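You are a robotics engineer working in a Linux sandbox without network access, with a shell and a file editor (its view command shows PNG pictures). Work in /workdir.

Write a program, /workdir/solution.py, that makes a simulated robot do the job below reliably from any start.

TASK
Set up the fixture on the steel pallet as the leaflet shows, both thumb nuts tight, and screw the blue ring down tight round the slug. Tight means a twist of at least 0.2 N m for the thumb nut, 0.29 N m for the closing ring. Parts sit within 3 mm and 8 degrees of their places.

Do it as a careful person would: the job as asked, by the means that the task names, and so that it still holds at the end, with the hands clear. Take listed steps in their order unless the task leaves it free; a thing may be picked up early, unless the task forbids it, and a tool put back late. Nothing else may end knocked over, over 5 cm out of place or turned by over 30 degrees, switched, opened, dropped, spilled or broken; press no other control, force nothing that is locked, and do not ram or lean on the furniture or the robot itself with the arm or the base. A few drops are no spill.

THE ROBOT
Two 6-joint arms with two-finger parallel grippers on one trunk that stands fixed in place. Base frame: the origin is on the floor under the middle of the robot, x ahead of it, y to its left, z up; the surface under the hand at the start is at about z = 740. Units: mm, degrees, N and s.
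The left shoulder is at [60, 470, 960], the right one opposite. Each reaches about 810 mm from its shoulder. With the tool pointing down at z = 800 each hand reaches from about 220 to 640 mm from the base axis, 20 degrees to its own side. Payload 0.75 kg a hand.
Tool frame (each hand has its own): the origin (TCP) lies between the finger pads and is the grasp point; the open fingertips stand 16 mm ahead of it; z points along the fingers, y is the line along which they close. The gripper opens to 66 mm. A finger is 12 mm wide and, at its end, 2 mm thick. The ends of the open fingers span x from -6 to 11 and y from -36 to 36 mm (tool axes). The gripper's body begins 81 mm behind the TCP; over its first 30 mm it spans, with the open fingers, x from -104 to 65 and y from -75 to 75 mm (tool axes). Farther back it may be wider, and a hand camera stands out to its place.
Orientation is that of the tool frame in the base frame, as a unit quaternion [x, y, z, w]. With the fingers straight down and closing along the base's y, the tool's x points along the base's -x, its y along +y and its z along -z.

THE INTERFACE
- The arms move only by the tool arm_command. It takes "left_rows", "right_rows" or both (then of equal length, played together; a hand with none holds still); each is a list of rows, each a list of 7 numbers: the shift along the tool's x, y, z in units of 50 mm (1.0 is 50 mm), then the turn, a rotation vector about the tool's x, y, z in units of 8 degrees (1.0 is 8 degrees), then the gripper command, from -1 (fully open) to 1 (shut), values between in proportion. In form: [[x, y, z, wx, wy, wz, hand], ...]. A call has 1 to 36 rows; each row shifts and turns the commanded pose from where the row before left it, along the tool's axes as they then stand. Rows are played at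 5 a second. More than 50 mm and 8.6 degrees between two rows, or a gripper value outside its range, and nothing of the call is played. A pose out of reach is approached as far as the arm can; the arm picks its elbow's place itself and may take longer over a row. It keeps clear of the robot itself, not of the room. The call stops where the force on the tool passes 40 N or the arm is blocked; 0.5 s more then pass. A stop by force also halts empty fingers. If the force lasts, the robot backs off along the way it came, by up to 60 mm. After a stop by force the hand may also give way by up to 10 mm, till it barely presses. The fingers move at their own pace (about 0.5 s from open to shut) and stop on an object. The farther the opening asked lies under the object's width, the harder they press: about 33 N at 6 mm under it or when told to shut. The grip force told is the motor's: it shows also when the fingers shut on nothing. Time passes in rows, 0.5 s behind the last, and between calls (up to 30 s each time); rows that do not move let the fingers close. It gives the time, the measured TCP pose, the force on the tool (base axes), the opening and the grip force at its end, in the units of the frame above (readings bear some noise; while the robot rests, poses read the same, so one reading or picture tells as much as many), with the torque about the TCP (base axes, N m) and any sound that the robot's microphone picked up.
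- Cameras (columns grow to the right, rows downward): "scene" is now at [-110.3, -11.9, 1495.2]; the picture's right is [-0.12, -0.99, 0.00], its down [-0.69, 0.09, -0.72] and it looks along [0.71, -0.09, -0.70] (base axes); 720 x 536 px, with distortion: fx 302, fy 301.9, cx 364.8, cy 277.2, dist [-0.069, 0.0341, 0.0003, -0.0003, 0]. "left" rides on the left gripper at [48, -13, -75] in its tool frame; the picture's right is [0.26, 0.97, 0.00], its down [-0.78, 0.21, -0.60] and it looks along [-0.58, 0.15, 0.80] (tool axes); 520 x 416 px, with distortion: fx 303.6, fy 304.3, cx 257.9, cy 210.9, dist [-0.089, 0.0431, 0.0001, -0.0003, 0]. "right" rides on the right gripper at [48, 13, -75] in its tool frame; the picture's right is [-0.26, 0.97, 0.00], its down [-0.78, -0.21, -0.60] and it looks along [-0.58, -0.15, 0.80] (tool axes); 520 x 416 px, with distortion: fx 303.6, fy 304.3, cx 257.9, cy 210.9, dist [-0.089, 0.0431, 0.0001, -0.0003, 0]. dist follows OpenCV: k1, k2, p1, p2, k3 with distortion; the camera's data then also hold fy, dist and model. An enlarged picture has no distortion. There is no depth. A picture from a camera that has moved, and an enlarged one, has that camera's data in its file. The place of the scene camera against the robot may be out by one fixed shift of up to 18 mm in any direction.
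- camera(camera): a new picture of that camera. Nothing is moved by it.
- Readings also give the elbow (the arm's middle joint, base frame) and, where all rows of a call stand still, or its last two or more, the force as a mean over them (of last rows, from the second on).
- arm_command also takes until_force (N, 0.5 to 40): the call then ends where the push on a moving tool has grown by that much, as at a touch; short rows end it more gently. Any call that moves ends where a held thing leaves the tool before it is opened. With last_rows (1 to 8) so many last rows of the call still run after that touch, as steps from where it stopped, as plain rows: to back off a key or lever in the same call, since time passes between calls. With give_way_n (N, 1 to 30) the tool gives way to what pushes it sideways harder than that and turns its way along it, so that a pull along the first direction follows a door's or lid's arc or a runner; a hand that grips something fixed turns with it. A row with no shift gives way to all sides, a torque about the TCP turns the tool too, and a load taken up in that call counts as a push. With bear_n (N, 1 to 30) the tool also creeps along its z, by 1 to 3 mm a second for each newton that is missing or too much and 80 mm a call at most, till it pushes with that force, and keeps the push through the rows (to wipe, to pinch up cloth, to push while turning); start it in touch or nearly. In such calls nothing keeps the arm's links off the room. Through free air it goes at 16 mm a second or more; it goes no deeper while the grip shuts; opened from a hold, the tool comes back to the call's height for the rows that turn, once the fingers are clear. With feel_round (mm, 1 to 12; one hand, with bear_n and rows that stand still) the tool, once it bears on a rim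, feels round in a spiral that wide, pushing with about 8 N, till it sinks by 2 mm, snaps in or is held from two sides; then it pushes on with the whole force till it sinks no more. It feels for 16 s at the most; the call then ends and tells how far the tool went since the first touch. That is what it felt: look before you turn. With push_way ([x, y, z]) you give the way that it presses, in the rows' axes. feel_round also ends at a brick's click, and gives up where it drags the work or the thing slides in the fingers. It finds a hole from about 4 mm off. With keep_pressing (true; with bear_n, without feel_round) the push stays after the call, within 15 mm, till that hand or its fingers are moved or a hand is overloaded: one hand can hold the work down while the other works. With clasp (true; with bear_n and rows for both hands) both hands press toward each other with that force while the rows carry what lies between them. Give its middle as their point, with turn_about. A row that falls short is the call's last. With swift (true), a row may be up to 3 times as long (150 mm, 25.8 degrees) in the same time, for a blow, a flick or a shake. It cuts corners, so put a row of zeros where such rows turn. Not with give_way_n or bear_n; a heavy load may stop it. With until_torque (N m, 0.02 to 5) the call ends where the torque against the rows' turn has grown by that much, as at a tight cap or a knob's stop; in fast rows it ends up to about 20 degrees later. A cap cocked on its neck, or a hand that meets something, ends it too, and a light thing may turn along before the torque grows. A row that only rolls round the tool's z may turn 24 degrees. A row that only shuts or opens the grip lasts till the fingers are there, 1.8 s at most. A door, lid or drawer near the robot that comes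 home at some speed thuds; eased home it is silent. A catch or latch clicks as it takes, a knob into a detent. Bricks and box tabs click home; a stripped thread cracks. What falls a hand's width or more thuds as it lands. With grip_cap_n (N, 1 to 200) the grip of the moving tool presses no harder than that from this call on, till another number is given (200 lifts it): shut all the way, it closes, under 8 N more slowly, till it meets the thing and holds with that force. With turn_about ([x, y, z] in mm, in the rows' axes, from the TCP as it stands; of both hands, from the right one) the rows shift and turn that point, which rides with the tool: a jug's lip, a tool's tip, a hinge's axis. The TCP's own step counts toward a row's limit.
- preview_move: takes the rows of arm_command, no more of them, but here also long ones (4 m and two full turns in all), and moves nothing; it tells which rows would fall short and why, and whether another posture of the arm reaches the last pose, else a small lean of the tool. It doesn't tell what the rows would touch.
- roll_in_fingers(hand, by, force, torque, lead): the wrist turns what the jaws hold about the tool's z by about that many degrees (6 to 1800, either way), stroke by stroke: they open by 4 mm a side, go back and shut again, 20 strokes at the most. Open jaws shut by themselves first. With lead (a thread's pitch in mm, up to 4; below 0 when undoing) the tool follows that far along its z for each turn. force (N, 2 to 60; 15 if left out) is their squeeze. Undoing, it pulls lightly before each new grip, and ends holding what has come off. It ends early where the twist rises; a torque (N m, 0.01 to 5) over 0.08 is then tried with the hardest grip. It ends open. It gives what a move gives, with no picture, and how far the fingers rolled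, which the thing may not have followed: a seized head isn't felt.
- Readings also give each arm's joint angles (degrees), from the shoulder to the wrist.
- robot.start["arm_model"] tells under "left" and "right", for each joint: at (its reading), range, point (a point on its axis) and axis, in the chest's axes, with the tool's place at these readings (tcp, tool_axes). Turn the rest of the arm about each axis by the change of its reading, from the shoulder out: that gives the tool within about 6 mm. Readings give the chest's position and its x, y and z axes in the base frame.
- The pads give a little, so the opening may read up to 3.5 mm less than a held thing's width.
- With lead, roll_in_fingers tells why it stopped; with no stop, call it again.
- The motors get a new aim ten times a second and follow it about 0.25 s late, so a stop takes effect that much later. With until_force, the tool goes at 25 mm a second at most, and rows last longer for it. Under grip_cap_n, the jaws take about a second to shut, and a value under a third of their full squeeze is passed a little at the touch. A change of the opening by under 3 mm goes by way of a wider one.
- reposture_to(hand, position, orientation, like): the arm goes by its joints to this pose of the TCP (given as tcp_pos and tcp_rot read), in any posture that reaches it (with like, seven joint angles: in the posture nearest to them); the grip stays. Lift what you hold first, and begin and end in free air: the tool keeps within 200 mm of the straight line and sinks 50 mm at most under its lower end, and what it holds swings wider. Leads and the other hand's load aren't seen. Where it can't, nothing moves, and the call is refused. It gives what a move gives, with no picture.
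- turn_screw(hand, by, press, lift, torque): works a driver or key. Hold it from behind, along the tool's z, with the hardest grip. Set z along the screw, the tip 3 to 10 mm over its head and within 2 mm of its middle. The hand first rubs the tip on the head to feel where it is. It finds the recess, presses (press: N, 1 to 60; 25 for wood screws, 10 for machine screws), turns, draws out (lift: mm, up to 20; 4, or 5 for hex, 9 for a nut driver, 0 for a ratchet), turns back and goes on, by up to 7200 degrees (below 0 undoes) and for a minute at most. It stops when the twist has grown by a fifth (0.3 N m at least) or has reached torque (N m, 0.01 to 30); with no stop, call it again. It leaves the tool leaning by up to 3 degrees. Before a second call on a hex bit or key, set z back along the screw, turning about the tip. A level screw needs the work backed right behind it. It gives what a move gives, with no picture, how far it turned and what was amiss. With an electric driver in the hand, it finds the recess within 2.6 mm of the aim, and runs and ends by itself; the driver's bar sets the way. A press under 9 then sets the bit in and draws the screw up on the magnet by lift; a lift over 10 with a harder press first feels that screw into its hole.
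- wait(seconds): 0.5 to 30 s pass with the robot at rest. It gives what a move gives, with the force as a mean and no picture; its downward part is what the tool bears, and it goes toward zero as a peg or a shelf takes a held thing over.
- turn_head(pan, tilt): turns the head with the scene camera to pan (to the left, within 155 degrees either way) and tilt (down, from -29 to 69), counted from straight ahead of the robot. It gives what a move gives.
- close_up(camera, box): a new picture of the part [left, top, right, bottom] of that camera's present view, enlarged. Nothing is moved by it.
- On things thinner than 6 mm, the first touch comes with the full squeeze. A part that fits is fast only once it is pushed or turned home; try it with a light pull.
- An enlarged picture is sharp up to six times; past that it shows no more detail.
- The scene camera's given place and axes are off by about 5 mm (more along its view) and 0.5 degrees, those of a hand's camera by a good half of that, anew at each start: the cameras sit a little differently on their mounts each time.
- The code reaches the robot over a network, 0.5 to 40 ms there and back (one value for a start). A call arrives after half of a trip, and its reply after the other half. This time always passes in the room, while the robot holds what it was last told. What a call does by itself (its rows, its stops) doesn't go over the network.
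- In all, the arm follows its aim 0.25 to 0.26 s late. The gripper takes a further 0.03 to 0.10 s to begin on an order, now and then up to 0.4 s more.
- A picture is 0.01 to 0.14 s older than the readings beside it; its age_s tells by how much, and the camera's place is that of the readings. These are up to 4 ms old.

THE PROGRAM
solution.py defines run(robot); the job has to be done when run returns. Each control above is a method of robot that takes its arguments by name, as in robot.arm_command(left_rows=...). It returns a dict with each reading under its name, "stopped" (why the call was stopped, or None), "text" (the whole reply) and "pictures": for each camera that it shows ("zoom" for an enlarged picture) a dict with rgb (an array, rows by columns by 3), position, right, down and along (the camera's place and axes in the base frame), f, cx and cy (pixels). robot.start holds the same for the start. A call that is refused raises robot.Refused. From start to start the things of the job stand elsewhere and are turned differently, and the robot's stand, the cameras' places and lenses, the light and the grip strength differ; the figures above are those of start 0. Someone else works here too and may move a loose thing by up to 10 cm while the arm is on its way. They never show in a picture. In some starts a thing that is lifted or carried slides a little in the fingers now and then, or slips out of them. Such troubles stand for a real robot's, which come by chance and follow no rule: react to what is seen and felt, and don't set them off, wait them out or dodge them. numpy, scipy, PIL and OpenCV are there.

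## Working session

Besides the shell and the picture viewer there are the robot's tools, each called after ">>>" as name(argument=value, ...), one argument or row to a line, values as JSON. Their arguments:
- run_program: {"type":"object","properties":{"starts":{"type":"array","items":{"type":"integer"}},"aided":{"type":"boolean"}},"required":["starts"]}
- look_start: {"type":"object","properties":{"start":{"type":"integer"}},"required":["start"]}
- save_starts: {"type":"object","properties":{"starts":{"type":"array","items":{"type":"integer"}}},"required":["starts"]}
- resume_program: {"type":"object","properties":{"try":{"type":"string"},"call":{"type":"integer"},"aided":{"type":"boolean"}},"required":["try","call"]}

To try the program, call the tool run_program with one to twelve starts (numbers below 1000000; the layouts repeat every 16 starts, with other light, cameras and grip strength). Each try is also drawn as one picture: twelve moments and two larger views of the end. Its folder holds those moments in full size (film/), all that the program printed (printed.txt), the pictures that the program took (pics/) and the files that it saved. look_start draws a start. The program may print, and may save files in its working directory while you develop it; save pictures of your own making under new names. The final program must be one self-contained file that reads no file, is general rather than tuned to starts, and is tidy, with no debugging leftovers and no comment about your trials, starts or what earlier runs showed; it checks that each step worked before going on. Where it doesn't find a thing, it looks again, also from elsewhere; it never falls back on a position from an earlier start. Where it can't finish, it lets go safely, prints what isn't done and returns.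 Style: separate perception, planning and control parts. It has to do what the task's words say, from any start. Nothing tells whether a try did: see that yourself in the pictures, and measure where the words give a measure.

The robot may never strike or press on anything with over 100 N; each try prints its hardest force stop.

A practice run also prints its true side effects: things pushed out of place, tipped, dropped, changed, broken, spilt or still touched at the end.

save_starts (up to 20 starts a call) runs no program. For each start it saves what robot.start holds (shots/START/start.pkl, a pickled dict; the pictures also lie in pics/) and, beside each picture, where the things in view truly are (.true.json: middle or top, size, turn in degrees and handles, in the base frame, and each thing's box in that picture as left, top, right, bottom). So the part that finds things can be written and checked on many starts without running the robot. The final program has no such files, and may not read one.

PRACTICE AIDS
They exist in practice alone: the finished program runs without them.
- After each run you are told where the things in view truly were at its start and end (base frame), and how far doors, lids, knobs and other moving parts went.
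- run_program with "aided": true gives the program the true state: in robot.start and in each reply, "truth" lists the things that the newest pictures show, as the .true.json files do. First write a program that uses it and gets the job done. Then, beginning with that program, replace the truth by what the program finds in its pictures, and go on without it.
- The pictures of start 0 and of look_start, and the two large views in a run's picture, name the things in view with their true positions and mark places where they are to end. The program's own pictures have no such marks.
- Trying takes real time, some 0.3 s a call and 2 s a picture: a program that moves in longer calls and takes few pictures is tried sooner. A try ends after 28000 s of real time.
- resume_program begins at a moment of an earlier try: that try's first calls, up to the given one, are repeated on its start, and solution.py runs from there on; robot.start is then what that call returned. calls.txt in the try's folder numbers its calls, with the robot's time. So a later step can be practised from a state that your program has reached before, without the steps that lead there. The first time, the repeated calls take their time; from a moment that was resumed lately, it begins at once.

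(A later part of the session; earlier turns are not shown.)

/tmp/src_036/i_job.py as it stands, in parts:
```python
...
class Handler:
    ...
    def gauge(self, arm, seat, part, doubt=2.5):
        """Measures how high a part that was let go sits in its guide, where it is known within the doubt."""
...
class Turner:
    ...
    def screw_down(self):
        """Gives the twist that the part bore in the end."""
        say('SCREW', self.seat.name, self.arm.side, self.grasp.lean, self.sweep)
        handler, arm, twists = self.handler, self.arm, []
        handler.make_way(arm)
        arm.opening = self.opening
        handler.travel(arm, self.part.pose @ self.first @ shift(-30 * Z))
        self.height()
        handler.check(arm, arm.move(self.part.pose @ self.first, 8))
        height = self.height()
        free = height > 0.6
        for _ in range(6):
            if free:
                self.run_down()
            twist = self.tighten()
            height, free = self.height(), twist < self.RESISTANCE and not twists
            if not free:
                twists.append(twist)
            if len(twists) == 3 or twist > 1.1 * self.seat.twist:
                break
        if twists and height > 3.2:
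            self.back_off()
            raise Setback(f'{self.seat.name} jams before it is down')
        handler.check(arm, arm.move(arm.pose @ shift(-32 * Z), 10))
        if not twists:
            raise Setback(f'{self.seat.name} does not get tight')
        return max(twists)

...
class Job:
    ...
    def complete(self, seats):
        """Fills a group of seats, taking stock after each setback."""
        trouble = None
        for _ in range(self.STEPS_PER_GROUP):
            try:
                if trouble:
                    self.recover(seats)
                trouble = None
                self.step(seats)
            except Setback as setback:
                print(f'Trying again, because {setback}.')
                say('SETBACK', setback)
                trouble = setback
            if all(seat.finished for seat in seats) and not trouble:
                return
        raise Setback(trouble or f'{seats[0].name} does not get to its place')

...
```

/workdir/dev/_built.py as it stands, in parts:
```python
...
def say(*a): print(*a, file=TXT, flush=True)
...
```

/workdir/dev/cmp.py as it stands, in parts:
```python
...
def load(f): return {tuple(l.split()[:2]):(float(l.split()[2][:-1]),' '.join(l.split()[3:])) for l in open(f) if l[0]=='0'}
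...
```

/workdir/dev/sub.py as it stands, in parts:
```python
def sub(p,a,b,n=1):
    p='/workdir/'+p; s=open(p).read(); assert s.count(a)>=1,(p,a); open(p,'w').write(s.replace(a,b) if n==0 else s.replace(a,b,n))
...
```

```bash
cd /workdir/dev; cat > t53.py <<'EOF'
# last true heights of nuts / ring in aided runs, with the final gauge.  t53.py RUN..
import pickle,glob,sys,re
for d in sorted(sum((glob.glob(f'/workdir/runs/{a}*/') for a in sys.argv[1:]),[])):
    try: T=pickle.load(open(d+'log.pkl','rb'))['truth']
    except Exception: continue
    last={}
    for n,t in T:
        if t['name'] in('thumb nut','closing ring') and t['centre'][2]>800: last[(t['name'],round(t['centre'][1]/40))]=t
    L=open(d+'log.txt').read().split('\n')
    g=[(L[i-1].split()[1],l.split()[-1][:4]) for i,l in enumerate(L) if l.startswith('BORNE')]
    print(d.split('/')[-2],[(k[0][-4:],t['centre'][2]) for k,t in last.items() if abs(t['centre'][2]-814)<4 or abs(t['centre'][2]-833)<3],g)
print(T[-1])
EOF
python3 t53.py 034 035 036
```

```text
034_start112 [(' nut', 814.0), (' nut', 814.0), ('ring', 833.0)] [('-0.1', '0.27'), ('1.6', '0.31'), ('0.2', '0.54')]
034_start114 [(' nut', 814.0), (' nut', 814.0), ('ring', 833.0)] [('-0.1', '0.31'), ('1.3', '0.30'), ('0.1', '0.53')]
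034_start115 [(' nut', 814.0), (' nut', 814.0), ('ring', 833.0)] [('1.3', '0.34'), ('0.9', '0.32'), ('0.2', '0.66')]
034_start116 [] []
034_start117 [(' nut', 814.0), (' nut', 814.0), ('ring', 833.0)] [('1.7', '0.36'), ('0.7', '0.33'), ('0.3', '0.44')]
034_start118 [(' nut', 814.0), (' nut', 814.0), ('ring', 833.0)] [('-0.0', '0.34'), ('1.5', '0.31'), ('0.3', '0.65')]
034_start120 [(' nut', 814.0), (' nut', 814.0), ('ring', 833.0), ('ring', 833.0)] [('0.2', '0.30'), ('0.1', '0.31'), ('0.3', '0.47')]
034_start122 [(' nut', 814.0), (' nut', 814.0), ('ring', 833.0)] [('-0.1', '0.30'), ('1.1', '0.31'), ('0.4', '0.47')]
034_start125 [(' nut', 814.0), (' nut', 814.0), ('ring', 833.0)] [('1.4', '0.34'), ('1.2', '0.34'), ('0.4', '0.56')]
034_start126 [(' nut', 814.0), (' nut', 814.0), ('ring', 833.0)] [('0.0', '0.30'), ('1.3', '0.34'), ('0.4', '0.63')]
034_start129 [(' nut', 814.0), (' nut', 814.0), ('ring', 833.0)] [('-0.0', '0.32'), ('1.2', '0.33'), ('0.3', '0.51')]
035_start108 [(' nut', 814.0), (' nut', 814.0), ('ring', 833.0)] [('-0.1', '0.30'), ('1.2', '0.34'), ('0.3', '0.49')]
035_start116 [(' nut', 814.0), (' nut', 814.0), ('ring', 833.0)] [('1.5', '0.31'), ('1.1', '0.33'), ('0.5', '0.46')]
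035_start130 [(' nut', 814.0), (' nut', 814.0), ('ring', 833.0)] [('-0.0', '0.32'), ('1.0', '0.31'), ('0.4', '0.53')]
035_start132 [(' nut', 814.0), (' nut', 814.0), ('ring', 833.0)] [('1.8', '0.31'), ('1.5', '0.34'), ('0.0', '0.48')]
035_start135 [(' nut', 814.0), (' nut', 814.0), ('ring', 833.0)] [('-0.2', '0.3'), ('1.7', '0.26'), ('0.4', '0.6')]
035_start136 [(' nut', 814.0), (' nut', 814.0), ('ring', 833.0)] [('0.2', '0.33'), ('-0.0', '0.33'), ('0.3', '0.50')]
035_start141 [(' nut', 814.0), (' nut', 814.0), ('ring', 833.0)] [('1.6', '0.35'), ('1.1', '0.31'), ('0.1', '0.44')]
035_start142 [(' nut', 814.0), (' nut', 814.0), ('ring', 833.0)] [('0.1', '0.33'), ('1.1', '0.35'), ('0.9', '0.54')]
035_start144 [(' nut', 814.0), (' nut', 814.0), ('ring', 833.0)] [('-0.1', '0.34'), ('1.3', '0.36'), ('0.3', '0.66')]
035_start148 [(' nut', 814.0), (' nut', 814.0), ('ring', 833.0)] [('0.4', '0.30'), ('1.1', '0.37'), ('0.4', '0.51')]
036_start150 [(' nut', 814.0), (' nut', 814.0), ('ring', 833.0)] [('-0.1', '0.32'), ('1.2', '0.33'), ('0.0', '0.63')]
036_start151 [(' nut', 814.0), (' nut', 814.0), ('ring', 833.0)] [('-0.2', '0.31'), ('1.6', '0.33'), ('0.2', '0.48')]
036_start152 [(' nut', 814.0), (' nut', 814.0), ('ring', 833.0)] [('0.2', '0.31'), ('0.3', '0.31'), ('0.3', '0.46')]
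036_start153 [(' nut', 814.0), (' nut', 814.0), ('ring', 833.0)] [('-0.2', '0.32'), ('1.5', '0.24'), ('0.2', '0.55')]
036_start154 [(' nut', 814.0), (' nut', 814.0), ('ring', 833.0)] [('0.0', '0.31'), ('1.1', '0.32'), ('0.4', '0.47')]
036_start155 [(' nut', 814.0), (' nut', 814.0), ('ring', 833.0)] [('1.2', '0.32'), ('1.5', '0.31'), ('0.8', '0.46')]
036_start157 [(' nut', 814.0), (' nut', 814.0), ('ring', 833.0)] [('1.6', '0.32'), ('1.0', '0.32'), ('0.2', '0.45')]
036_start158 [(' nut', 814.0), (' nut', 814.0), ('ring', 833.0)] [('-0.2', '0.34'), ('1.2', '0.32'), ('1.1', '0.44')]
036_start159 [(' nut', 814.0), (' nut', 814.0), ('ring', 833.0)] [('-0.0', '0.35'), ('1.3', '0.31'), ('0.5', '0.5')]
036_start161 [(' nut', 814.0), (' nut', 814.0), ('ring', 833.0)] [('-0.2', '0.3'), ('1.1', '0.3'), ('0.6', '0.45')]
(664, {'name': 'closing ring', 'centre': [451.0, 0.0, 833.0], 'size': [58.0, 58.0, 30.0], 'yaw': 155.0, 'tilt': 0, 'foot_top_z': [818.0, 848.0]})
```

```bash
cd /workdir; sed -n 140,270p src/a_geometry.py; cat src/b_models.py
```

```text
        slope[np.abs(slope) < 1e-9] = 1e-9
        hit = (self.offsets + grow - starts @ self.normals.T) / slope
        enter = np.where(slope < 0, hit, 0).max(1).clip(0)
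        leave = np.where(slope > 0, hit, 1).min(1).clip(None, 1)
        if self.outer:
            first, last = self._within(starts, ways, self.outer + grow)
            enter, leave = np.maximum(enter, first), np.minimum(leave, last)
        length = leave - enter
        if self.inner:
            first, last = self._within(starts, ways, self.inner - grow)
            length = length - (np.minimum(leave, last) - np.maximum(enter, first)).clip(0)
        return length > 1e-6


class Shape:
    """A rigid thing: solids that fill it, points on its skin and edges that cameras see.

    An edge point is a row of place, tangent, the normals of its two faces, a weight and a
    flag for hollow edges, which show only where both faces do.
    """

    def __init__(self):
        self.solids, self.barrels, self.deck = [], [], None
        self.edges = np.zeros((0, 14))
        self.skin = np.zeros((0, 3))

    @property
    def middle(self):
        return (self.skin.min(0) + self.skin.max(0)) / 2

    @property
    def radius(self):
        return norm(self.skin.max(0) - self.skin.min(0)) / 2

    def _add_edges(self, points, tangents, face_a, face_b, weight, hollow):
        columns = [np.broadcast_to(c, points.shape) for c in (points, tangents, face_a, face_b)]
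        extra = np.tile([weight, hollow], (len(points), 1))
        self.edges = np.vstack([self.edges, np.hstack(columns + [extra])])

    def line(self, start, end, face_a, face_b, weight=1.0, step=2.5):
        start, end = np.array(start, float), np.array(end, float)
        count = int(np.clip(round(norm(end - start) / step), 2, 45))
        shares = (np.arange(count)[:, None] + 0.5) / count
        self._add_edges(start + shares * (end - start), unit(end - start), face_a, face_b, weight, 0)

    def circle(self, radius, z, face_a, face_b, centre=(0, 0), weight=1.0, hollow=0, half_angle=180):
        """A level circle or arc; faces are given by their (outward, upward) normals."""
        count = int(np.clip(round(radius * 1.6), 24, 48) * half_angle / 180)
        angles = np.radians(((np.arange(count) + 0.5) / count * 2 - 1) * half_angle + 90)
        out = np.stack([np.cos(angles), np.sin(angles), np.zeros(count)], 1)
        faces = [unit(out * face[0] + Z * face[1]) for face in (face_a, face_b)]
        self._add_edges(out * radius + (*centre, z), np.cross(Z, out), *faces, weight, hollow)

    def barrel(self, radius, low, high, centre=(0, 0), weight=1.0, half_angle=180):
        """A round wall, whose outline depends on where it is seen from."""
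        self.barrels.append((radius, low, high, np.array(centre, float), weight, half_angle))

    def tube(self, outer, low, high, inner=None, centre=(0, 0), bevel=0.4, cut=None):
        """A round solid; with cut, only its part beyond that y."""
        normals, offsets = [Z, -Z], [high, -low]
        if cut is not None:
            normals, offsets = normals + [-Y], offsets + [-cut]
        self.solids.append(Solid(normals, offsets, bevel, centre, outer, inner))
        levels = np.linspace(low, high, int((high - low) / 5) + 2)
        rings = [(outer, z) for z in levels]
        rings += [(r, z) for r in np.arange(inner or 0.1, outer - 2, 5) for z in (low, high)]
        for radius, z in rings:
            angles = np.linspace(0, 2 * np.pi, max(int(radius * 0.4 + 1) * 4, 8), endpoint=False)
            points = np.stack([np.cos(angles), np.sin(angles), 0 * angles], 1) * radius + (*centre, z)
            if cut is not None:
                points[:, 1] = np.maximum(points[:, 1], cut)
            self.skin = np.vstack([self.skin, points])

    def hull(self, corners, bevel=0.4, step=5.0):
        """A convex solid round the given corners."""
        corners = np.array(corners, float)
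        hull = ConvexHull(corners)
        planes = np.unique(hull.equations.round(6), axis=0)
        self.solids.append(Solid(planes[:, :3], -planes[:, 3], bevel))
        skin = [corners]
        for a, b, c in corners[hull.simplices]:
            count = int(max(norm(b - a), norm(c - a), norm(c - b)) / step) + 1
            i, j = np.triu_indices(count + 1)
            skin.append(a + np.outer(i / count, b - a) + np.outer((count - j) / count, c - a))
        skin = np.vstack(skin)
        keep = np.unique(np.round(skin / step), axis=0, return_index=True)[1]
        self.skin = np.vstack([self.skin, corners, skin[keep]])

    def box(self, low, high, step=5.0):
        self.hull(list(itertools.product(*zip(low, high))), step=step)

    def slab(self, length, width, low, high, foot_weight=0.4, step=5.0):
        """A box on the origin with its edges."""
        half = np.array([length / 2, width / 2, 0])
        self.box(-half + Z * low, half + Z * high, step)
        self.deck = high
        for side, along in ((X, Y), (Y, -X), (-X, -Y), (-Y, X)):
            start, end = (side - along) * half, (side + along) * half
            self.line(start + Z * high, end + Z * high, Z, side, step=step * 0.8)
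            self.line(start + Z * low, end + Z * low, -Z, side, foot_weight, step * 0.8)
            self.line(end + Z * low, end + Z * high, side, along, foot_weight, step * 0.8)

    def outline(self, eye):
        """Points, tangents and weights of the edges that face an eye given in the shape's frame."""
        to_eye = unit(eye - self.edges[:, :3])
        sees_a = (to_eye * self.edges[:, 6:9]).sum(1) > 0.05
        sees_b = (to_eye * self.edges[:, 9:12]).sum(1) > 0.05
        shown = self.edges[np.where(self.edges[:, 13] > 0, sees_a & sees_b, sees_a | sees_b)]
        rows = [shown[:, [0, 1, 2, 3, 4, 5, 12]]]
        for radius, low, high, centre, weight, half_angle in self.barrels:
            away = eye[:2] - centre
            if norm(away) < radius * 1.05:
                continue
            count = max(int((high - low) / 2), 3)
            levels = low + (np.arange(count) + 0.5) / count * (high - low)
            for sign in (-1, 1):
                angle = bearing(away) + sign * np.degrees(np.arccos(radius / norm(away)))
                if abs(wrapped(angle - 90)) <= half_angle:
                    x, y = centre + radius * heading(angle)[:2]
                    rows.append([[x, y, z, 0, 0, 1, weight] for z in levels])
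        rows = np.vstack(rows)
        for solid in self.solids:
            rows = rows[~solid.blocks(rows[:, :3], eye, -solid.bevel)]
        return rows[:, :3], rows[:, 3:6], rows[:, 6]

    def distance(self, points):
        return np.min([solid.distance(points) for solid in self.solids], axis=0)


# The kit. A part's origin is the middle of its foot and its z points up; a jaw's origin lies
# on the axis of its bore, with its back toward y.
BENCH_Z, BOARD_THICKNESS = 740.0, 18.0
BOARD_Z = BENCH_Z + BOARD_THICKNESS
BOARD_SIZE = np.array([539.0, 299.0])
PALLET_TOP, STUD_TOP, STUD_X, PIN_X = 22.0, 69.2, 62.0, 38.0
RISER_TOP, FLANGE_TOP, BOSS_TOP = 14.0, 12.0, 36.0
PIN_DEPTH, BORE_DEPTH, RING_Z, JAW_RADIUS = 16.0, 24.0, 60.0, 18.1
HEIGHT = dict(pin=40.0, slug=58.0, nut=17.0, ring=30.0, jaw=38.0, riser=RISER_TOP, chuck=BOSS_TOP)
ROUND_KINDS, PLATES = ('pin', 'slug', 'nut', 'ring'), ('riser', 'chuck')
UP, DOWN, OUT, IN = (0, 1), (0, -1), (1, 0), (-1, 0)


def drill(shape, z, holes, face=UP):
    for (x, radius), sign in itertools.product(holes, (-1, 1)):
        shape.circle(radius, z, face, face, centre=(sign * x, 0), weight=1.5)


def make_pallet():
    shape = Shape()
    shape.slab(169.8, 99.8, 0, PALLET_TOP - 0.3)
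    drill(shape, PALLET_TOP, [(PIN_X, 5.25)])
    for x in (-STUD_X, STUD_X):
        shape.tube(4.0, PALLET_TOP, STUD_TOP, centre=(x, 0), bevel=1.0)
        shape.barrel(3.85, PALLET_TOP + 1, STUD_TOP - 2, (x, 0), 0.6)
        shape.circle(3.0, STUD_TOP, UP, (1, 1), (x, 0), 0.6)
    return shape


def make_plate(thickness):
    shape = Shape()
    shape.slab(149.7, 55.8, 0.2, thickness - 0.1)
    for z, face in ((thickness - 0.1, UP), (0.2, DOWN)):
        drill(shape, z, [(PIN_X, 5.43), (STUD_X, 4.78)], face)
    return shape


def make_chuck():
    shape = make_plate(FLANGE_TOP)
    shape.tube(23.0, FLANGE_TOP, BOSS_TOP, 18.5, bevel=1.3)
    shape.barrel(23.0, FLANGE_TOP + 8, BOSS_TOP - 2, weight=0.5)
    shape.circle(21.85, BOSS_TOP, UP, (1, 1), weight=0.8)
    shape.circle(19.65, BOSS_TOP, UP, (-1, 1), weight=0.6)
    shape.circle(18.45, BOSS_TOP - 1.2, IN, (-1, 1), weight=0.8)
    shape.circle(22.7, FLANGE_TOP, UP, OUT, weight=0.5, hollow=1)
    return shape


def make_rod(radius, length, chamfer, depth):
    shape = Shape()
    shape.tube(radius, 0, length, bevel=chamfer + 0.2)
    shape.skin = np.vstack([shape.skin, np.outer(np.arange(6, length - 4, 7), Z)])
    shape.barrel(radius, depth, length - depth, weight=0.7)
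    for end, face, sign in ((length, UP, 1), (0, DOWN, -1)):
        shape.circle(radius - chamfer, end, face, (1, sign))
        shape.circle(radius, end - sign * depth, OUT, (1, sign), weight=0.7)
    return shape


def make_nut():
    shape = Shape()
    shape.tube(13.0, 5.0, 17.0, 4.3, bevel=1.0)
    shape.tube(8.0, 0.0, 7.0, 4.3, bevel=1.0)
    shape.barrel(12.9, 6.0, 15.5)
    shape.barrel(8.0, 0.5, 4.5, weight=0.5)
    shape.circle(12.25, 17.0, UP, (1, 1))
    shape.circle(12.9, 5.7, DOWN, OUT)
    shape.circle(7.95, 0.4, DOWN, OUT, weight=0.7)
    for end, face, sign in ((17.0, UP, 1), (0.0, DOWN, -1)):
        shape.circle(5.04, end, face, (-1, sign))
        shape.circle(4.3, end - sign * 0.9, (-1, sign), (-1, sign), weight=0.7)
    return shape


def make_ring():
    shape = Shape()
    shape.tube(29.0, 0.0, 26.0, 23.3, bevel=1.3)
    shape.tube(27.0, 24.0, 30.0, 14.1, bevel=1.3)
    shape.barrel(29.0, 2.0, 24.0)
    shape.circle(25.85, 30.0, UP, (1, 1))
    shape.circle(14.8, 30.0, UP, (-1, 1))
    shape.circle(14.1, 29.0, IN, (-1, 1), weight=0.6)
    shape.circle(28.5, 0.5, OUT, DOWN)
    shape.circle(24.0, 0.0, DOWN, DOWN)
    return shape


def make_jaw():
    outer, inner, cut, top = JAW_RADIUS, 13.0, 2.0, HEIGHT['jaw']
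    shape = Shape()
    shape.tube(outer, 0, top, inner, bevel=0.8, cut=cut)
    shape.barrel(outer, 1, top - 1, half_angle=83)
    for end, face, sign, bore in ((top, UP, 1, 14.55), (0.0, DOWN, -1, inner)):
        shape.circle(outer, end - sign * 0.7, OUT, (1, sign), half_angle=83)
        shape.circle(outer - 0.75, end, face, (1, sign), half_angle=83, weight=0.3)
        shape.circle(bore, end, face, (-1, max(sign, 0)), half_angle=81)
    shape.circle(inner, top - 1.5, IN, (-1, 1), half_angle=81, weight=0.7)
    for sign in (-1, 1):
        far, near = (sign * np.sqrt(radius ** 2 - cut ** 2) for radius in (outer, inner))
        shape.line((far, cut, 1), (far, cut, top - 1), -Y, sign * X, step=2)
        shape.line((near, cut, 1), (near, cut, top - 2), -Y, -sign * X, 0.4, step=2)
        shape.line((near, cut, 0), (far - 0.7 * sign, cut, 0), -Y, -Z, step=1.5)
        shape.line((near + 1.5 * sign, cut, top), (far - 0.7 * sign, cut, top), -Y, Z, step=1.5)
    return shape


def make_board():
    shape = Shape()
    shape.slab(*BOARD_SIZE, -BOARD_THICKNESS, -0.5, 0.3, step=10)
    shape.deck = 0.0
    return shape


def make_holder():
    shape = Shape()
    shape.slab(79.8, 27.8, 0, 19.8)
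    drill(shape, 19.8, [(23.0, 5.5)])
    return shape


def make_finger(side):
    """One finger in the tool's frame when the gripper is shut."""
    def section(z):
        back = 16.0 - z
        wide, inner, outer = 5.05 + 0.308 * back, 0.065 * back, 0.3 + 0.262 * back
        return [np.array([2.55 + a * (wide - c), side * b, z])
                for a in (1, -1) for b, c in ((inner, 0), (outer, 0.06 * back))]

    shape, tip, waist = Shape(), section(16.0), section(-24.0)
    shape.hull(tip + section(-40.0), bevel=1.0, step=3)
    shape.hull(section(-36.0) + [(x, side * y, z) for x in (-22, 27) for y in (7.5, 30) for z in (-50, -81)], step=8)
    shape.line(tip[0], waist[0], -side * Y, unit((1, 0, 0.3)), step=1.5)
    shape.line(tip[2], waist[2], -side * Y, unit((-1, 0, 0.3)), step=1.5)
    shape.line(tip[1], waist[1], unit((0, side, 0.3)), unit((1, 0, 0.3)), step=1.5)
    shape.line(tip[0], tip[2], -side * Y, Z, 2.0, step=1.0)
    return shape


def make_palm():
    """The gripper's body with its cameras."""
    shape = Shape()
    shape.box((-28, -92, -125), (40, 92, -81), 12)
    shape.box((-110, -30, -175), (30, 30, -102), 12)
    shape.box((46, -30, -105), (70, 30, -68), 8)
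    return shape


def trunk_distance(points):
    """How far points are from the robot's platform and the pedestals of its arms."""
    x, y, z = points.T
    return np.minimum(np.maximum(x - 180, z - 842), np.maximum(np.hypot(x - 60, np.abs(y) - 470) - 130, z - 1000))


SHAPES = dict(pallet=make_pallet(), riser=make_plate(RISER_TOP), chuck=make_chuck(), nut=make_nut(),
              pin=make_rod(5.0, 40.0, 1.25, 1.4), slug=make_rod(12.5, 58.0, 1.4, 1.7), ring=make_ring(),
              jaw=make_jaw(), board=make_board(), holder=make_holder(), palm=make_palm())
FINGERS = {side: make_finger(side) for side in (-1, 1)}
```

```bash
cd /workdir; cat src/d_survey.py; cat dev/build.py
```

```text
def stitch(views, f):
    """One picture from several that were taken from the same place."""
    corners = np.vstack([(np.array([(4, 4), view.size - 5]) - view.centre) / view.f * f for view in views])
    low, high = corners.min(0), corners.max(0)
    grid = np.stack(np.meshgrid(*(np.arange(a, b).astype(np.float32) for a, b in zip(low, high))), -1)
    total, weights = np.zeros(grid.shape[:2] + (3,), np.float32), np.zeros(grid.shape[:2], np.float32)
    for view in views:
        pixels = grid * np.float32(view.f / f) + np.float32(view.centre)
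        weight = np.minimum(pixels, np.float32(view.size - 1) - pixels).min(-1).clip(0, 12)
        colours = view.sample(cv2.GaussianBlur(view.rgb, (0, 0), 0.4 * view.f / f), pixels).astype(np.float32)
        shared = (weight > 0) & (weights > 0)
        if shared.any():
            colours *= np.median((total[shared] / weights[shared, None] + 1) / (colours[shared] + 1))
        total += colours * weight[..., None]
        weights += weight
    right, down, along = views[0].pose[:3, :3].T
    return View(dict(rgb=(total / weights.clip(1e-3)[..., None]).clip(0, 255).astype(np.uint8), f=f,
                     cx=-low[0], cy=-low[1], right=right, down=down, along=along, position=views[0].eye))


def blur(image, size):
    """A wide Gaussian blur, worked out on a smaller copy."""
    step = max(1.0, size / 3)
    small = cv2.resize(image, None, fx=1 / step, fy=1 / step, interpolation=cv2.INTER_AREA)
    return cv2.resize(cv2.GaussianBlur(small, (0, 0), size / step), image.shape[::-1], interpolation=cv2.INTER_CUBIC)


def colour_maps(view, wood):
    """How well each pixel has each colour of the kit, given the colour of the wood in that light."""
    smooth = cv2.GaussianBlur(view.rgb, (0, 0), 0.8).astype(np.float32)
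    rgb = np.log((smooth + 4) / (wood + 4).astype(np.float32))
    light, cool, red = rgb.mean(2), rgb[..., 2] - rgb[..., 0], rgb[..., 0] - rgb[..., 1]

    def ramp(values, zero, one):
        return ((values - zero) / (one - zero)).clip(0, 1)

    return dict(blue=ramp(cool, 0.75, 1.1) * ramp(light, -2.4, -1.9),
                gold=ramp(cool, -0.3, -0.55) * ramp(light, -2.2, -1.7),
                glare=ramp(smooth[..., 1], 236, 248) * ramp(light, 0.02, 0.08),
                black=ramp(light - 0.35 * ramp(cool, 0.1, 0.3), -0.95, -1.25) * ramp(cool, 1.1, 0.8) * ramp(cool, -0.8, -0.5),
                shadow=ramp(light, -0.8, -1.0) * ramp(cool, 0.2, 0.05) * ramp(cool, -0.55, -0.3),
                steel=ramp(cool, 0.08, 0.2) * ramp(cool, 0.95, 0.7) * ramp(light, -1.3, -0.9) * ramp(red, 0.1, 0.04),
                paper=ramp(cool, 0.12, 0.25) * ramp(cool, 0.95, 0.7) * ramp(light, -0.05, 0.1),
                wood=ramp(np.abs(cool + 0.03), 0.3, 0.18) * ramp(light, -1.1, -0.8))


COLOUR = dict(board='wood', pallet='steel', holder='blue', riser='gold', chuck='steel', ring='blue', slug='steel',
              jaw='black', nut='gold', pin='steel', finger='black', palm='black')
CLEAR_SCORE = dict(pallet=0.45, holder=0.7, riser=0.75, chuck=0.7, ring=0.66, slug=0.6, jaw=0.65, nut=0.7, pin=0.6)


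def face_points(view, body, others):
    """Pixels of the body's skin that should show its own colour; bare metal shows it facing up."""
    skin = body.skin
    if COLOUR[body.kind] == 'steel':
        skin = skin[body.distance(skin + 2.5 * Z) > 2.2]
    skin = skin[::max(1, len(skin) // 120)]
    if len(skin) and body.kind not in ('jaw', 'ring'):
        skin = skin + 0.12 * (skin.mean(0) - skin)
    for other in others:
        if other is not body and len(skin):
            skin = skin[~hidden(skin, view.eye, other)]
    return view.project(skin)[0]


def stances(kind, level):
    """Ways that a part may rest, as turns about its middle: the plain ones first, then ever odder ones."""
    if kind in ROUND_KINDS:
        rod = kind in ('pin', 'slug')
        tilts = ((0,), (90,), (70,), (25, 48)) if rod else ((0,), (18, 34, 48, 180), (65, 90, 115, 135, 155), ())
        steps = {0: 1, 180: 1, 90: 18 if rod else 24}
        yaws = lambda tilt: np.linspace(0, 180 if rod and tilt == 90 else 360, steps.get(tilt, 16), endpoint=False)
        return [turn(Z, yaw) @ turn(Y, tilt) for tilt in tilts[level] for yaw in yaws(tilt)]
    if kind == 'jaw':
        tilts = ([turn(X, 0)], [turn(X, 90)] + [turn(X, -90) @ turn(Z, roll) for roll in (0, -15, 15)],
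                 [turn(X, 180)] + [turn(X, -90) @ turn(Z, roll) for roll in (-35, 35)],
                 [turn(heading(way), tilt) for tilt in (30, 62, 118, 150) for way in range(0, 360, 45)])[level]
        return [turn(Z, yaw) @ tilt for tilt in tilts for yaw in range(0, 360, 15 if level < 3 else 24)]
    tilts = ([turn(X, 0)], [turn(axis, sign * angle) for axis, angle in ((Y, 12), (X, 22)) for sign in (-1, 1)],
             [turn(X, 90), turn(X, -90), turn(X, 38), turn(X, -38), turn(X, 160), turn(X, -160)],
             [turn(Y, pitch) @ turn(X, roll) for pitch in (-28, -14, 14, 28) for roll in (-50, -25, 0, 25, 50)])[level]
    return [turn(Z, yaw) @ tilt for tilt in tilts for yaw in range(0, 180, 5 if level < 3 else 8)]


def grounds_among(bodies):
    return [body for body in bodies if body.shape.deck is not None and body.axis[2] > 0.999]


def ground_levels(points, grounds):
    """The height of the bench or of the highest of the grounds under each point."""
    floor = np.full(len(points), BENCH_Z)
    for ground in grounds:
        local = carry(inverse(ground.pose), points)
        local[:, 2] = ground.shape.deck - 4
        inside = ground.shape.solids[0].distance(local) < -0.8
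        floor = np.where(inside, np.maximum(floor, ground.pose[2, 3] + ground.shape.deck), floor)
    return floor


def rest_height(body, grounds):
    """How far a body is above where it would first touch the ground."""
    skin = body.skin
    return float((skin[:, 2] - ground_levels(skin, grounds)).min())


def rest_poses(body, eye, grounds):
    """The places along the line of sight where a body could rest: on a ground or beside it."""
    way = unit(body.middle - eye)
    way = way / -way[2]
    start = shift(way * (body.skin[:, 2].min() - BENCH_Z)) @ body.pose
    lifts = np.arange(0.0, 72.0, 2.0)
    heights = np.array([rest_height(body.at(shift(-way * lift) @ start), grounds) for lift in lifts])
    free = heights > -1.5
    firsts = np.flatnonzero(free & ~np.r_[False, free[:-1]])
    poses = [shift(-way * (lifts[i] - heights[i] * (heights[i] < 2.5))) @ start for i in firsts]
    return poses or [body.pose]


def overlap(body, others):
    """How deep a body lies in any of the others."""
    skin = body.skin
    near = [other for other in others if other is not body
            and norm(other.middle - body.middle) < other.shape.radius + body.shape.radius]
    return max([0.0] + [-min(other.distance(skin).min(), body.distance(other.skin).min()) for other in near])


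def cover(view, bodies):
    """A mask of the pixels that the bodies take up."""
    mask = np.zeros(view.rgb.shape[:2], np.uint8)
    for body in bodies:
        for solid in body.shape.solids:
            skin = body.shape.skin[solid.distance(body.shape.skin) < 0.5]
            pixels = view.project(carry(body.pose, skin))[0].clip(-5000, 5000)
            cv2.fillConvexPoly(mask, cv2.convexHull(pixels.round().astype(np.int32)), 1)
    return mask


def shortlist(scored, per_place):
    """Scored bodies, the best first, with no more than so many in one place."""
    chosen = []
    for score, body in sorted(scored, key=lambda entry: -entry[0]):
        if score > 0 and sum(norm(body.middle - other.middle) < 15 for _, other in chosen) < per_place:
            chosen.append((score, body))
    return chosen


class Finder:
    """Looks for parts in one view of the bench."""

    def __init__(self, view, board=None, refuted=()):
        self.view, self.board, self.refuted = view, board, refuted
        self.scale = view.f / norm(view.on_level(view.size / 2, BOARD_Z) - view.eye)
        self.colours = colour_maps(view, self.wood_colour())
        self.paper = self.printed_sheets()
        self.bench = self.bench_top()
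        self.colour = self.taken = self.claimed = None

    def wood_colour(self):
        grid = np.stack(np.meshgrid(np.linspace(-1, 1, 40), np.linspace(-1, 1, 24)), -1).reshape(-1, 2)
        if self.board:
            pixels = self.view.project(carry(self.board.pose, np.c_[grid * (BOARD_SIZE / 2 - 15), 0 * grid[:, 0]]))[0]
        else:
            pixels = self.view.size / 2 * (1 + 0.6 * grid)
        return np.median(self.view.sample(self.view.rgb, pixels[None])[0], axis=0)

    def tape(self):
        """A mask of the yellow strips that are too long and too narrow for a nut."""
        gold = (self.colours['gold'] > 0.3).astype(np.uint8)
        wide = cv2.morphologyEx(gold, cv2.MORPH_OPEN, np.ones((round(17 * self.scale),) * 2))
        contours = cv2.findContours(gold & ~wide, cv2.RETR_EXTERNAL, cv2.CHAIN_APPROX_SIMPLE)[0]
        strips = [contour for contour in contours if max(cv2.minAreaRect(contour)[1]) > 50 * self.scale]
        return cv2.drawContours(np.zeros_like(gold), strips, -1, 1, cv2.FILLED) & ~wide

    def printed_sheets(self):
        """A mask of the leaflets, whose pictures look like parts."""
        sheets = np.zeros(self.view.rgb.shape[:2], np.uint8)
        white = cv2.morphologyEx((self.colours['paper'] > 0.5).astype(np.uint8), cv2.MORPH_CLOSE, np.ones((5, 5)))
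        for contour in cv2.findContours(white, cv2.RETR_EXTERNAL, cv2.CHAIN_APPROX_SIMPLE)[0]:
            if cv2.contourArea(contour) > (50 * self.scale) ** 2 and contour[:, 0, 1].min() < 0.06 * self.view.size[1]:
                cv2.fillConvexPoly(sheets, cv2.convexHull(contour), 1)
        return sheets

    def bench_top(self):
        """A mask of the bench, with all that stands on it."""
        wood = (np.maximum(self.colours['wood'], self.colours['gold']) > 0.5).astype(np.uint8)
        wood = cv2.morphologyEx(cv2.morphologyEx(wood, cv2.MORPH_OPEN, np.ones((3, 3))), cv2.MORPH_CLOSE, np.ones((7, 7)))
        contour = max(cv2.findContours(wood, cv2.RETR_EXTERNAL, cv2.CHAIN_APPROX_SIMPLE)[0], key=cv2.contourArea)
        return cv2.fillConvexPoly(np.zeros_like(wood), cv2.convexHull(contour), 1)

    def off_board(self, points):
        if not self.board:
            return np.zeros(len(points))
        return (np.abs(carry(inverse(self.board.pose), points)[:, :2]) - BOARD_SIZE / 2).max(1).clip(0)

    def focus_on(self, kind, known):
        """Notes where a part's colour shows, and which areas and edges the known things account for."""
        self.colour = self.colours[COLOUR[kind]]
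        if COLOUR[kind] == 'gold':
            self.colour = np.maximum(self.colour, self.colours['glare']) * (1 - self.tape() * (kind == 'nut'))
        self.taken = cover(self.view, [body for body in known if COLOUR[body.kind] == COLOUR[kind]]) | self.paper
        self.claimed = np.zeros_like(self.colour)
        for body in known:
            for pixel in Trace(self.view, body, known).pixels:
                cv2.circle(self.claimed, tuple(pixel.round().astype(int)), round(1.5 * self.scale), 1.0, -1)

    def colour_share(self, body, known):
        pixels = face_points(self.view, body, known)
        pixels = pixels[self.view.contains(pixels)]
        return float(self.view.sample(self.colour, pixels[None]).mean()) if len(pixels) > 2 else 0.0

    def spots(self, kind, count=5):
        """Points round which the part's colour gathers, unless a known thing or a stripe accounts for it."""
        colour = self.colour * cv2.erode(self.bench & ~self.taken, np.ones((5, 5)))
        size = dict(nut=7, jaw=11, ring=16, holder=16).get(kind, 24) * self.scale
        near = blur(colour, size)
        mass = near - 0.8 * blur(colour, 2.5 * size)
        pixels = np.argwhere((mass >= cv2.dilate(mass, np.ones((int(2 * size) + 1,) * 2))) & (mass > 0.04))[:, ::-1]
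        ring = 1.5 * SHAPES[kind].radius * self.scale * np.array([heading(angle)[:2] for angle in range(0, 360, 10)])
        spots = []
        for pixel, point in zip(pixels, self.view.on_level(pixels, BOARD_Z + 10)):
            flanks = self.view.sample(near, [pixel + ring]).reshape(2, -1).min(0).max()
            merit = min(mass[pixel[1], pixel[0]], near[pixel[1], pixel[0]] - 1.2 * flanks)
            if merit > 0.02:
                spots.append((merit / (1 + (self.off_board(point[None])[0] / 70) ** 2), point))
        return [point for _, point in sorted(spots, key=lambda spot: -spot[0])[:count]]

    def grid(self, step):
        """Points all over the bench near the board. Polished rods mirror the wood and make no spots."""
        half = BOARD_SIZE / 2 + 110
        xy = np.stack(np.meshgrid(*(np.arange(-h, h + step / 2, step) for h in half)), -1).reshape(-1, 2)
        points = carry(self.board.pose, np.c_[xy, np.full(len(xy), 10.0)])
        return points[self.view.contains(self.view.project(points)[0], 10)]

    def credit(self, body, known):
        """How believable a pose is by its colour and its place, from 0 to 1."""
        foot = self.view.project(body.middle * (1, 1, 0) + Z * body.skin[:, 2].min())[0][None, None]
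        if self.view.sample(self.paper, foot).any() or overlap(body, known) > 12:
            return 0.0
        colour = self.colour_share(body, known)
        if body.kind == 'chuck' and abs(body.axis[2]) < 0.95:  # tilted steel mirrors the wood
            colour = max(colour, 0.45)
        far = np.clip((self.off_board(body.middle[None])[0] - 45) / 40, 0, 1)
        pixels = Trace(self.view, body).pixels
        borrowed = self.view.sample(self.claimed, pixels[None]).mean() if len(pixels) else 0.0
        doubts = sum(body.resembles(other) for other in self.refuted)
        doubts += body.skin[:, 2].min() > BOARD_Z + 10
        return min(1.0, 0.45 + 0.8 * colour) * (1 - 0.25 * far) * min(1.0, 1.15 - 0.7 * borrowed) * 0.8 ** doubts

    def spill(self, body):
        """How much of a part's colour lies just outside its outline, with nothing known to account for it."""
        if COLOUR[body.kind] == 'steel':
            return 0.0
        hull = cv2.convexHull(self.view.project(body.skin)[0].astype(np.float32))[:, 0]
        hull = np.vstack([hull, hull[:1]])
        along = np.cumsum(np.r_[0, np.linalg.norm(np.diff(hull, axis=0), axis=1)])
        rim = np.stack([np.interp(np.linspace(0, along[-1], 48, endpoint=False), along, axis) for axis in hull.T], 1)
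        rim += 3 * self.scale * unit(np.roll(rim, -1, 0) - np.roll(rim, 1, 0))[:, ::-1] * (1, -1)
        colour, taken, shadow = (self.view.sample(image, [rim]) for image in (self.colour, self.taken, self.colours['shadow']))
        return float((colour * (1 - taken) * (1 - shadow)).mean())

    def guesses(self, kind, level, known):
        """Rough poses of a part, the likeliest first."""
        view, shape, rod = self.view, SHAPES[kind], kind in ('pin', 'slug')
        points, reach = (self.grid(90), 52) if rod else (self.spots(kind), 8 + 0.4 * shape.radius)
        if kind in PLATES:
            points += [body.middle for body in known if body.kind == 'pallet']
        places = [(point, pose[2, 3]) for point in points
                  for pose in rest_poses(Body('nut', shift(point)), view.eye, grounds_among(known))]
        result = []
        for (point, floor), stance in itertools.product(places, stances(kind, level)):
            body, way = Body(kind, shift(point) @ stance @ shift(-shape.middle)), unit(point - view.eye)
            body.pose = shift(way / way[2] * (max(floor, BOARD_Z) - 10 * (level > 0) - body.skin[:, 2].min())) @ body.pose
            cell = 0.9 + shape.radius / 70
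            for score, move in best_shifts(view, [body], [], reach, 5 if rod and not level else 2, cell):
                result.append((score, body.at(shift(levelled(move, way)) @ body.pose)))
        result = [(score * self.credit(body, known), body) for score, body in sorted(result, key=lambda entry: -entry[0])[:120]]
        return [body for _, body in shortlist(result, 6 if level else 2)[:12]]

    def refine(self, rough, level, known):
        """Fits a rough pose, keeping the part on its ground; gives the best score and body."""
        view, best = self.view, (0.0, rough)
        grounds = grounds_among(known)
        tilt = 0.05 if level == 0 else 10
        for pose in rest_poses(rough, view.eye, grounds):
            body = rough.at(pose)
            for rounds in (WIDE[:3], FINE):
                fit([view], [body], [Freedom([body], body.middle, spread((6, 6, 0.1), (tilt, tilt, 8)))], known, rounds)
                body.pose = min(rest_poses(body, view.eye, grounds), key=lambda p: gap(p, body.pose)[0])
            share, visible = agreement([view], body, known)
            score = share * visible / (0.75 + 0.25 * visible) * self.credit(body, known) * (overlap(body, known) < 3.5)
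            best = max(best, (score * min(1.0, 1.05 - self.spill(body)) - 0.03 * level, body), key=lambda entry: entry[0])
        return best

    def polish(self, best, level, known):
        """Tries the fit again from poses round the best one."""
        for axis, angle in itertools.product((X, Y, Z), (-1, 1)):
            body = best[1]
            rough = body.at(turn(body.pose[:3, :3] @ axis, angle * 250 / body.shape.radius, body.middle) @ body.pose)
            best = max(best, self.refine(rough, level, known), key=lambda entry: entry[0])
        return best

    def find_in(self, seat, known):
        """The likeliest pose of a part in the guide of a seat, with its score."""
        view, best = self.view, (0.0, None)
        self.focus_on(seat.kind, known)
        for height in np.arange(0, seat.entry + 3, 4.0):
            body = Body(seat.kind, shift(height * Z) @ seat.pose)
            fit([view], [body], [Freedom([body], body.middle, spread((0.4, 0.4, 2.5), 1.0))], known)
            colour = self.colour_share(body, known)
            best = max(best, (agreement([view], body, known)[0] * min(1.0, 0.3 + colour), body), key=lambda entry: entry[0])
        return best

    def find(self, kind, known):
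        """The likeliest pose of a part of this kind that is not among the known things, with its score."""
        best, sure = (0.0, None), CLEAR_SCORE[kind]
        self.focus_on(kind, known)
        for level in range(4):
            found = []
            for rough in self.guesses(kind, level, known):
                found.append(self.refine(rough, level, known))
                if found[-1][0] > sure + 0.06:
                    break
            for result in shortlist(found, 2)[:2 * level + 1]:
                if level and result[0] > max(0.15, best[0] - 0.15):
                    result = self.polish(result, level, known)
                best = max(best, result, key=lambda entry: entry[0])
            if best[0] > sure - 0.15 * (level == 2):
                break
        return best


def locate_kit(view):
    """Finds the pallet and the board, and corrects the view's pose by their known sizes."""
    finder, start, best = Finder(view), view.pose, (0.0,)
    finder.focus_on('pallet', [])
    for rough in finder.guesses('pallet', 0, [])[:4]:
        for climb in (0, 14, -14):
            view.pose = shift(Z * climb) @ start
            pixel = finder.view.project(shift(Z * climb)[:3, 3] + rough.middle)[0]
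            middle = view.on_level(pixel, BOARD_Z + rough.shape.middle[2])
            pallet = rough.at(shift(middle - rough.middle) @ rough.pose)
            fit([view], [pallet], [Freedom([pallet], middle, spread((6, 6, 0.01), (0.01, 0.01, 5)))])
            board = Body('board', pallet.pose)
            move = best_shifts(view, [board], [pallet], 45, cell_mm=2.0)[0][1]
            board.pose = shift(view.on_level(view.project(board.pose[:3, 3] + move)[0], BOARD_Z) * (1, 1, 0)
                               - board.pose[:3, 3] * (1, 1, 0)) @ board.pose
            freedoms = [Freedom([body], body.middle, spread((15, 15, 0.01), (0.01, 0.01, 2))) for body in (pallet, board)]
            freedoms.append(Freedom([view], view.eye, spread((0.01, 0.01, 12), (0.4, 0.4, 0.01))))
            fit([view], [pallet, board], freedoms, [pallet], ((4, 4),) + WIDE)
            score = min(agreement([view], body, [pallet])[0] for body in (pallet, board))
            best = max(best, (score, view.pose, pallet, board), key=lambda entry: entry[0])
        if best[0] > 0.65:
            break
    view.pose = best[1] if best[0] else start
    return best[2:] if best[0] > 0.45 else None


class Terrain:
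    """How high unknown things beside the board may stand, judged by their outlines in one view."""

    CELL = 5.0

    def __init__(self, finder, known):
        view, colours = finder.view, finder.colours
        strange = (np.maximum(colours['wood'], colours['gold']) < 0.4) & (cv2.erode(finder.bench, np.ones((15, 15))) > 0)
        strange = (strange | (finder.paper > 0)) & (cv2.dilate(cover(view, known), np.ones((9, 9))) == 0)
        strange = cv2.morphologyEx(strange.astype(np.uint8), cv2.MORPH_OPEN, np.ones((3, 3)))
        gap_px = int(14 * finder.scale)
        strange = cv2.morphologyEx(strange, cv2.MORPH_CLOSE, np.ones((gap_px, 3)))
        self.corner = finder.board.middle[:2] - 480
        xy = self.corner + self.CELL * np.stack(np.meshgrid(np.arange(192), np.arange(192), indexing='ij'), -1)
        feet = view.project(np.dstack([xy, np.full(xy.shape[:2], BENCH_Z)]))[0]
        rising = view.contains(feet)
        self.heights = np.zeros(xy.shape[:2], np.float32)
        for height in range(0, 280, 6):
            pixels = view.project(np.dstack([xy, np.full(xy.shape[:2], BENCH_Z + height)]))[0]
            rising &= view.sample(strange, pixels) > 0
            self.heights[rising] = height + 6
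        tall = cv2.dilate(self.heights * (self.heights > 14), np.ones((3, 3)))
        inward = cv2.distanceTransform((tall > 0).astype(np.uint8), cv2.DIST_L2, 3) * self.CELL
        self.heights = BENCH_Z + np.minimum(tall, 10 + 3.5 * inward)

    def clearance(self, points):
        cells = ((points[:, :2] - self.corner) / self.CELL).round().astype(int).clip(0, 191)
        heights = self.heights[cells[:, 0], cells[:, 1]]
        return (points[:, 2] - heights) * np.where(heights > BENCH_Z, 0.6, 1.0)
import sys,glob,time
src=''.join(open(f).read() for f in sorted(glob.glob('/workdir/src/[a-z]_*.py')))
if len(sys.argv)>1:
    src="import os\nos.environ['OPENBLAS_NUM_THREADS']='1'\n"+src+'\n_run = globals().get("run")\ndef main(robot): _run(robot)\n'+open('/workdir/dev/hooks.py').read()+''.join(open(f'/workdir/dev/{a}.py').read() for a in sys.argv[1:] if a!='-')
    open('/workdir/dev/_built.py','w').write(src)
    src=f"# practice build {time.time():.0f}\nexec(compile(open('/workdir/dev/_built.py').read(), '/workdir/dev/_built.py', 'exec'))\n"
else:
    src=''.join(l for l in src.splitlines(True) if not l.lstrip().startswith('say(') and not l.rstrip().endswith('# dev'))
open('/workdir/solution.py','w').write(src)
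```

```bash
cd /workdir; cat > /tmp/ed.py <<'EOF'
import sys; sys.path.insert(0,'/workdir/dev')
from sub import *
sub('src/i_job.py','twist > 1.1 * self.seat.twist:','twist > 1.3 * self.seat.twist:')
sub('src/i_job.py','''    except Setback as setback:
        print(f'Giving up, because {setback}.')
''','''    except Exception as trouble:  # whatever went wrong, the hands must let go
        say(__import__('traceback').format_exc())
        print(f'Giving up, because {trouble}.')
''')
EOF
python3 /tmp/ed.py; python3 dev/build.py -
```

```text
(no output)
```

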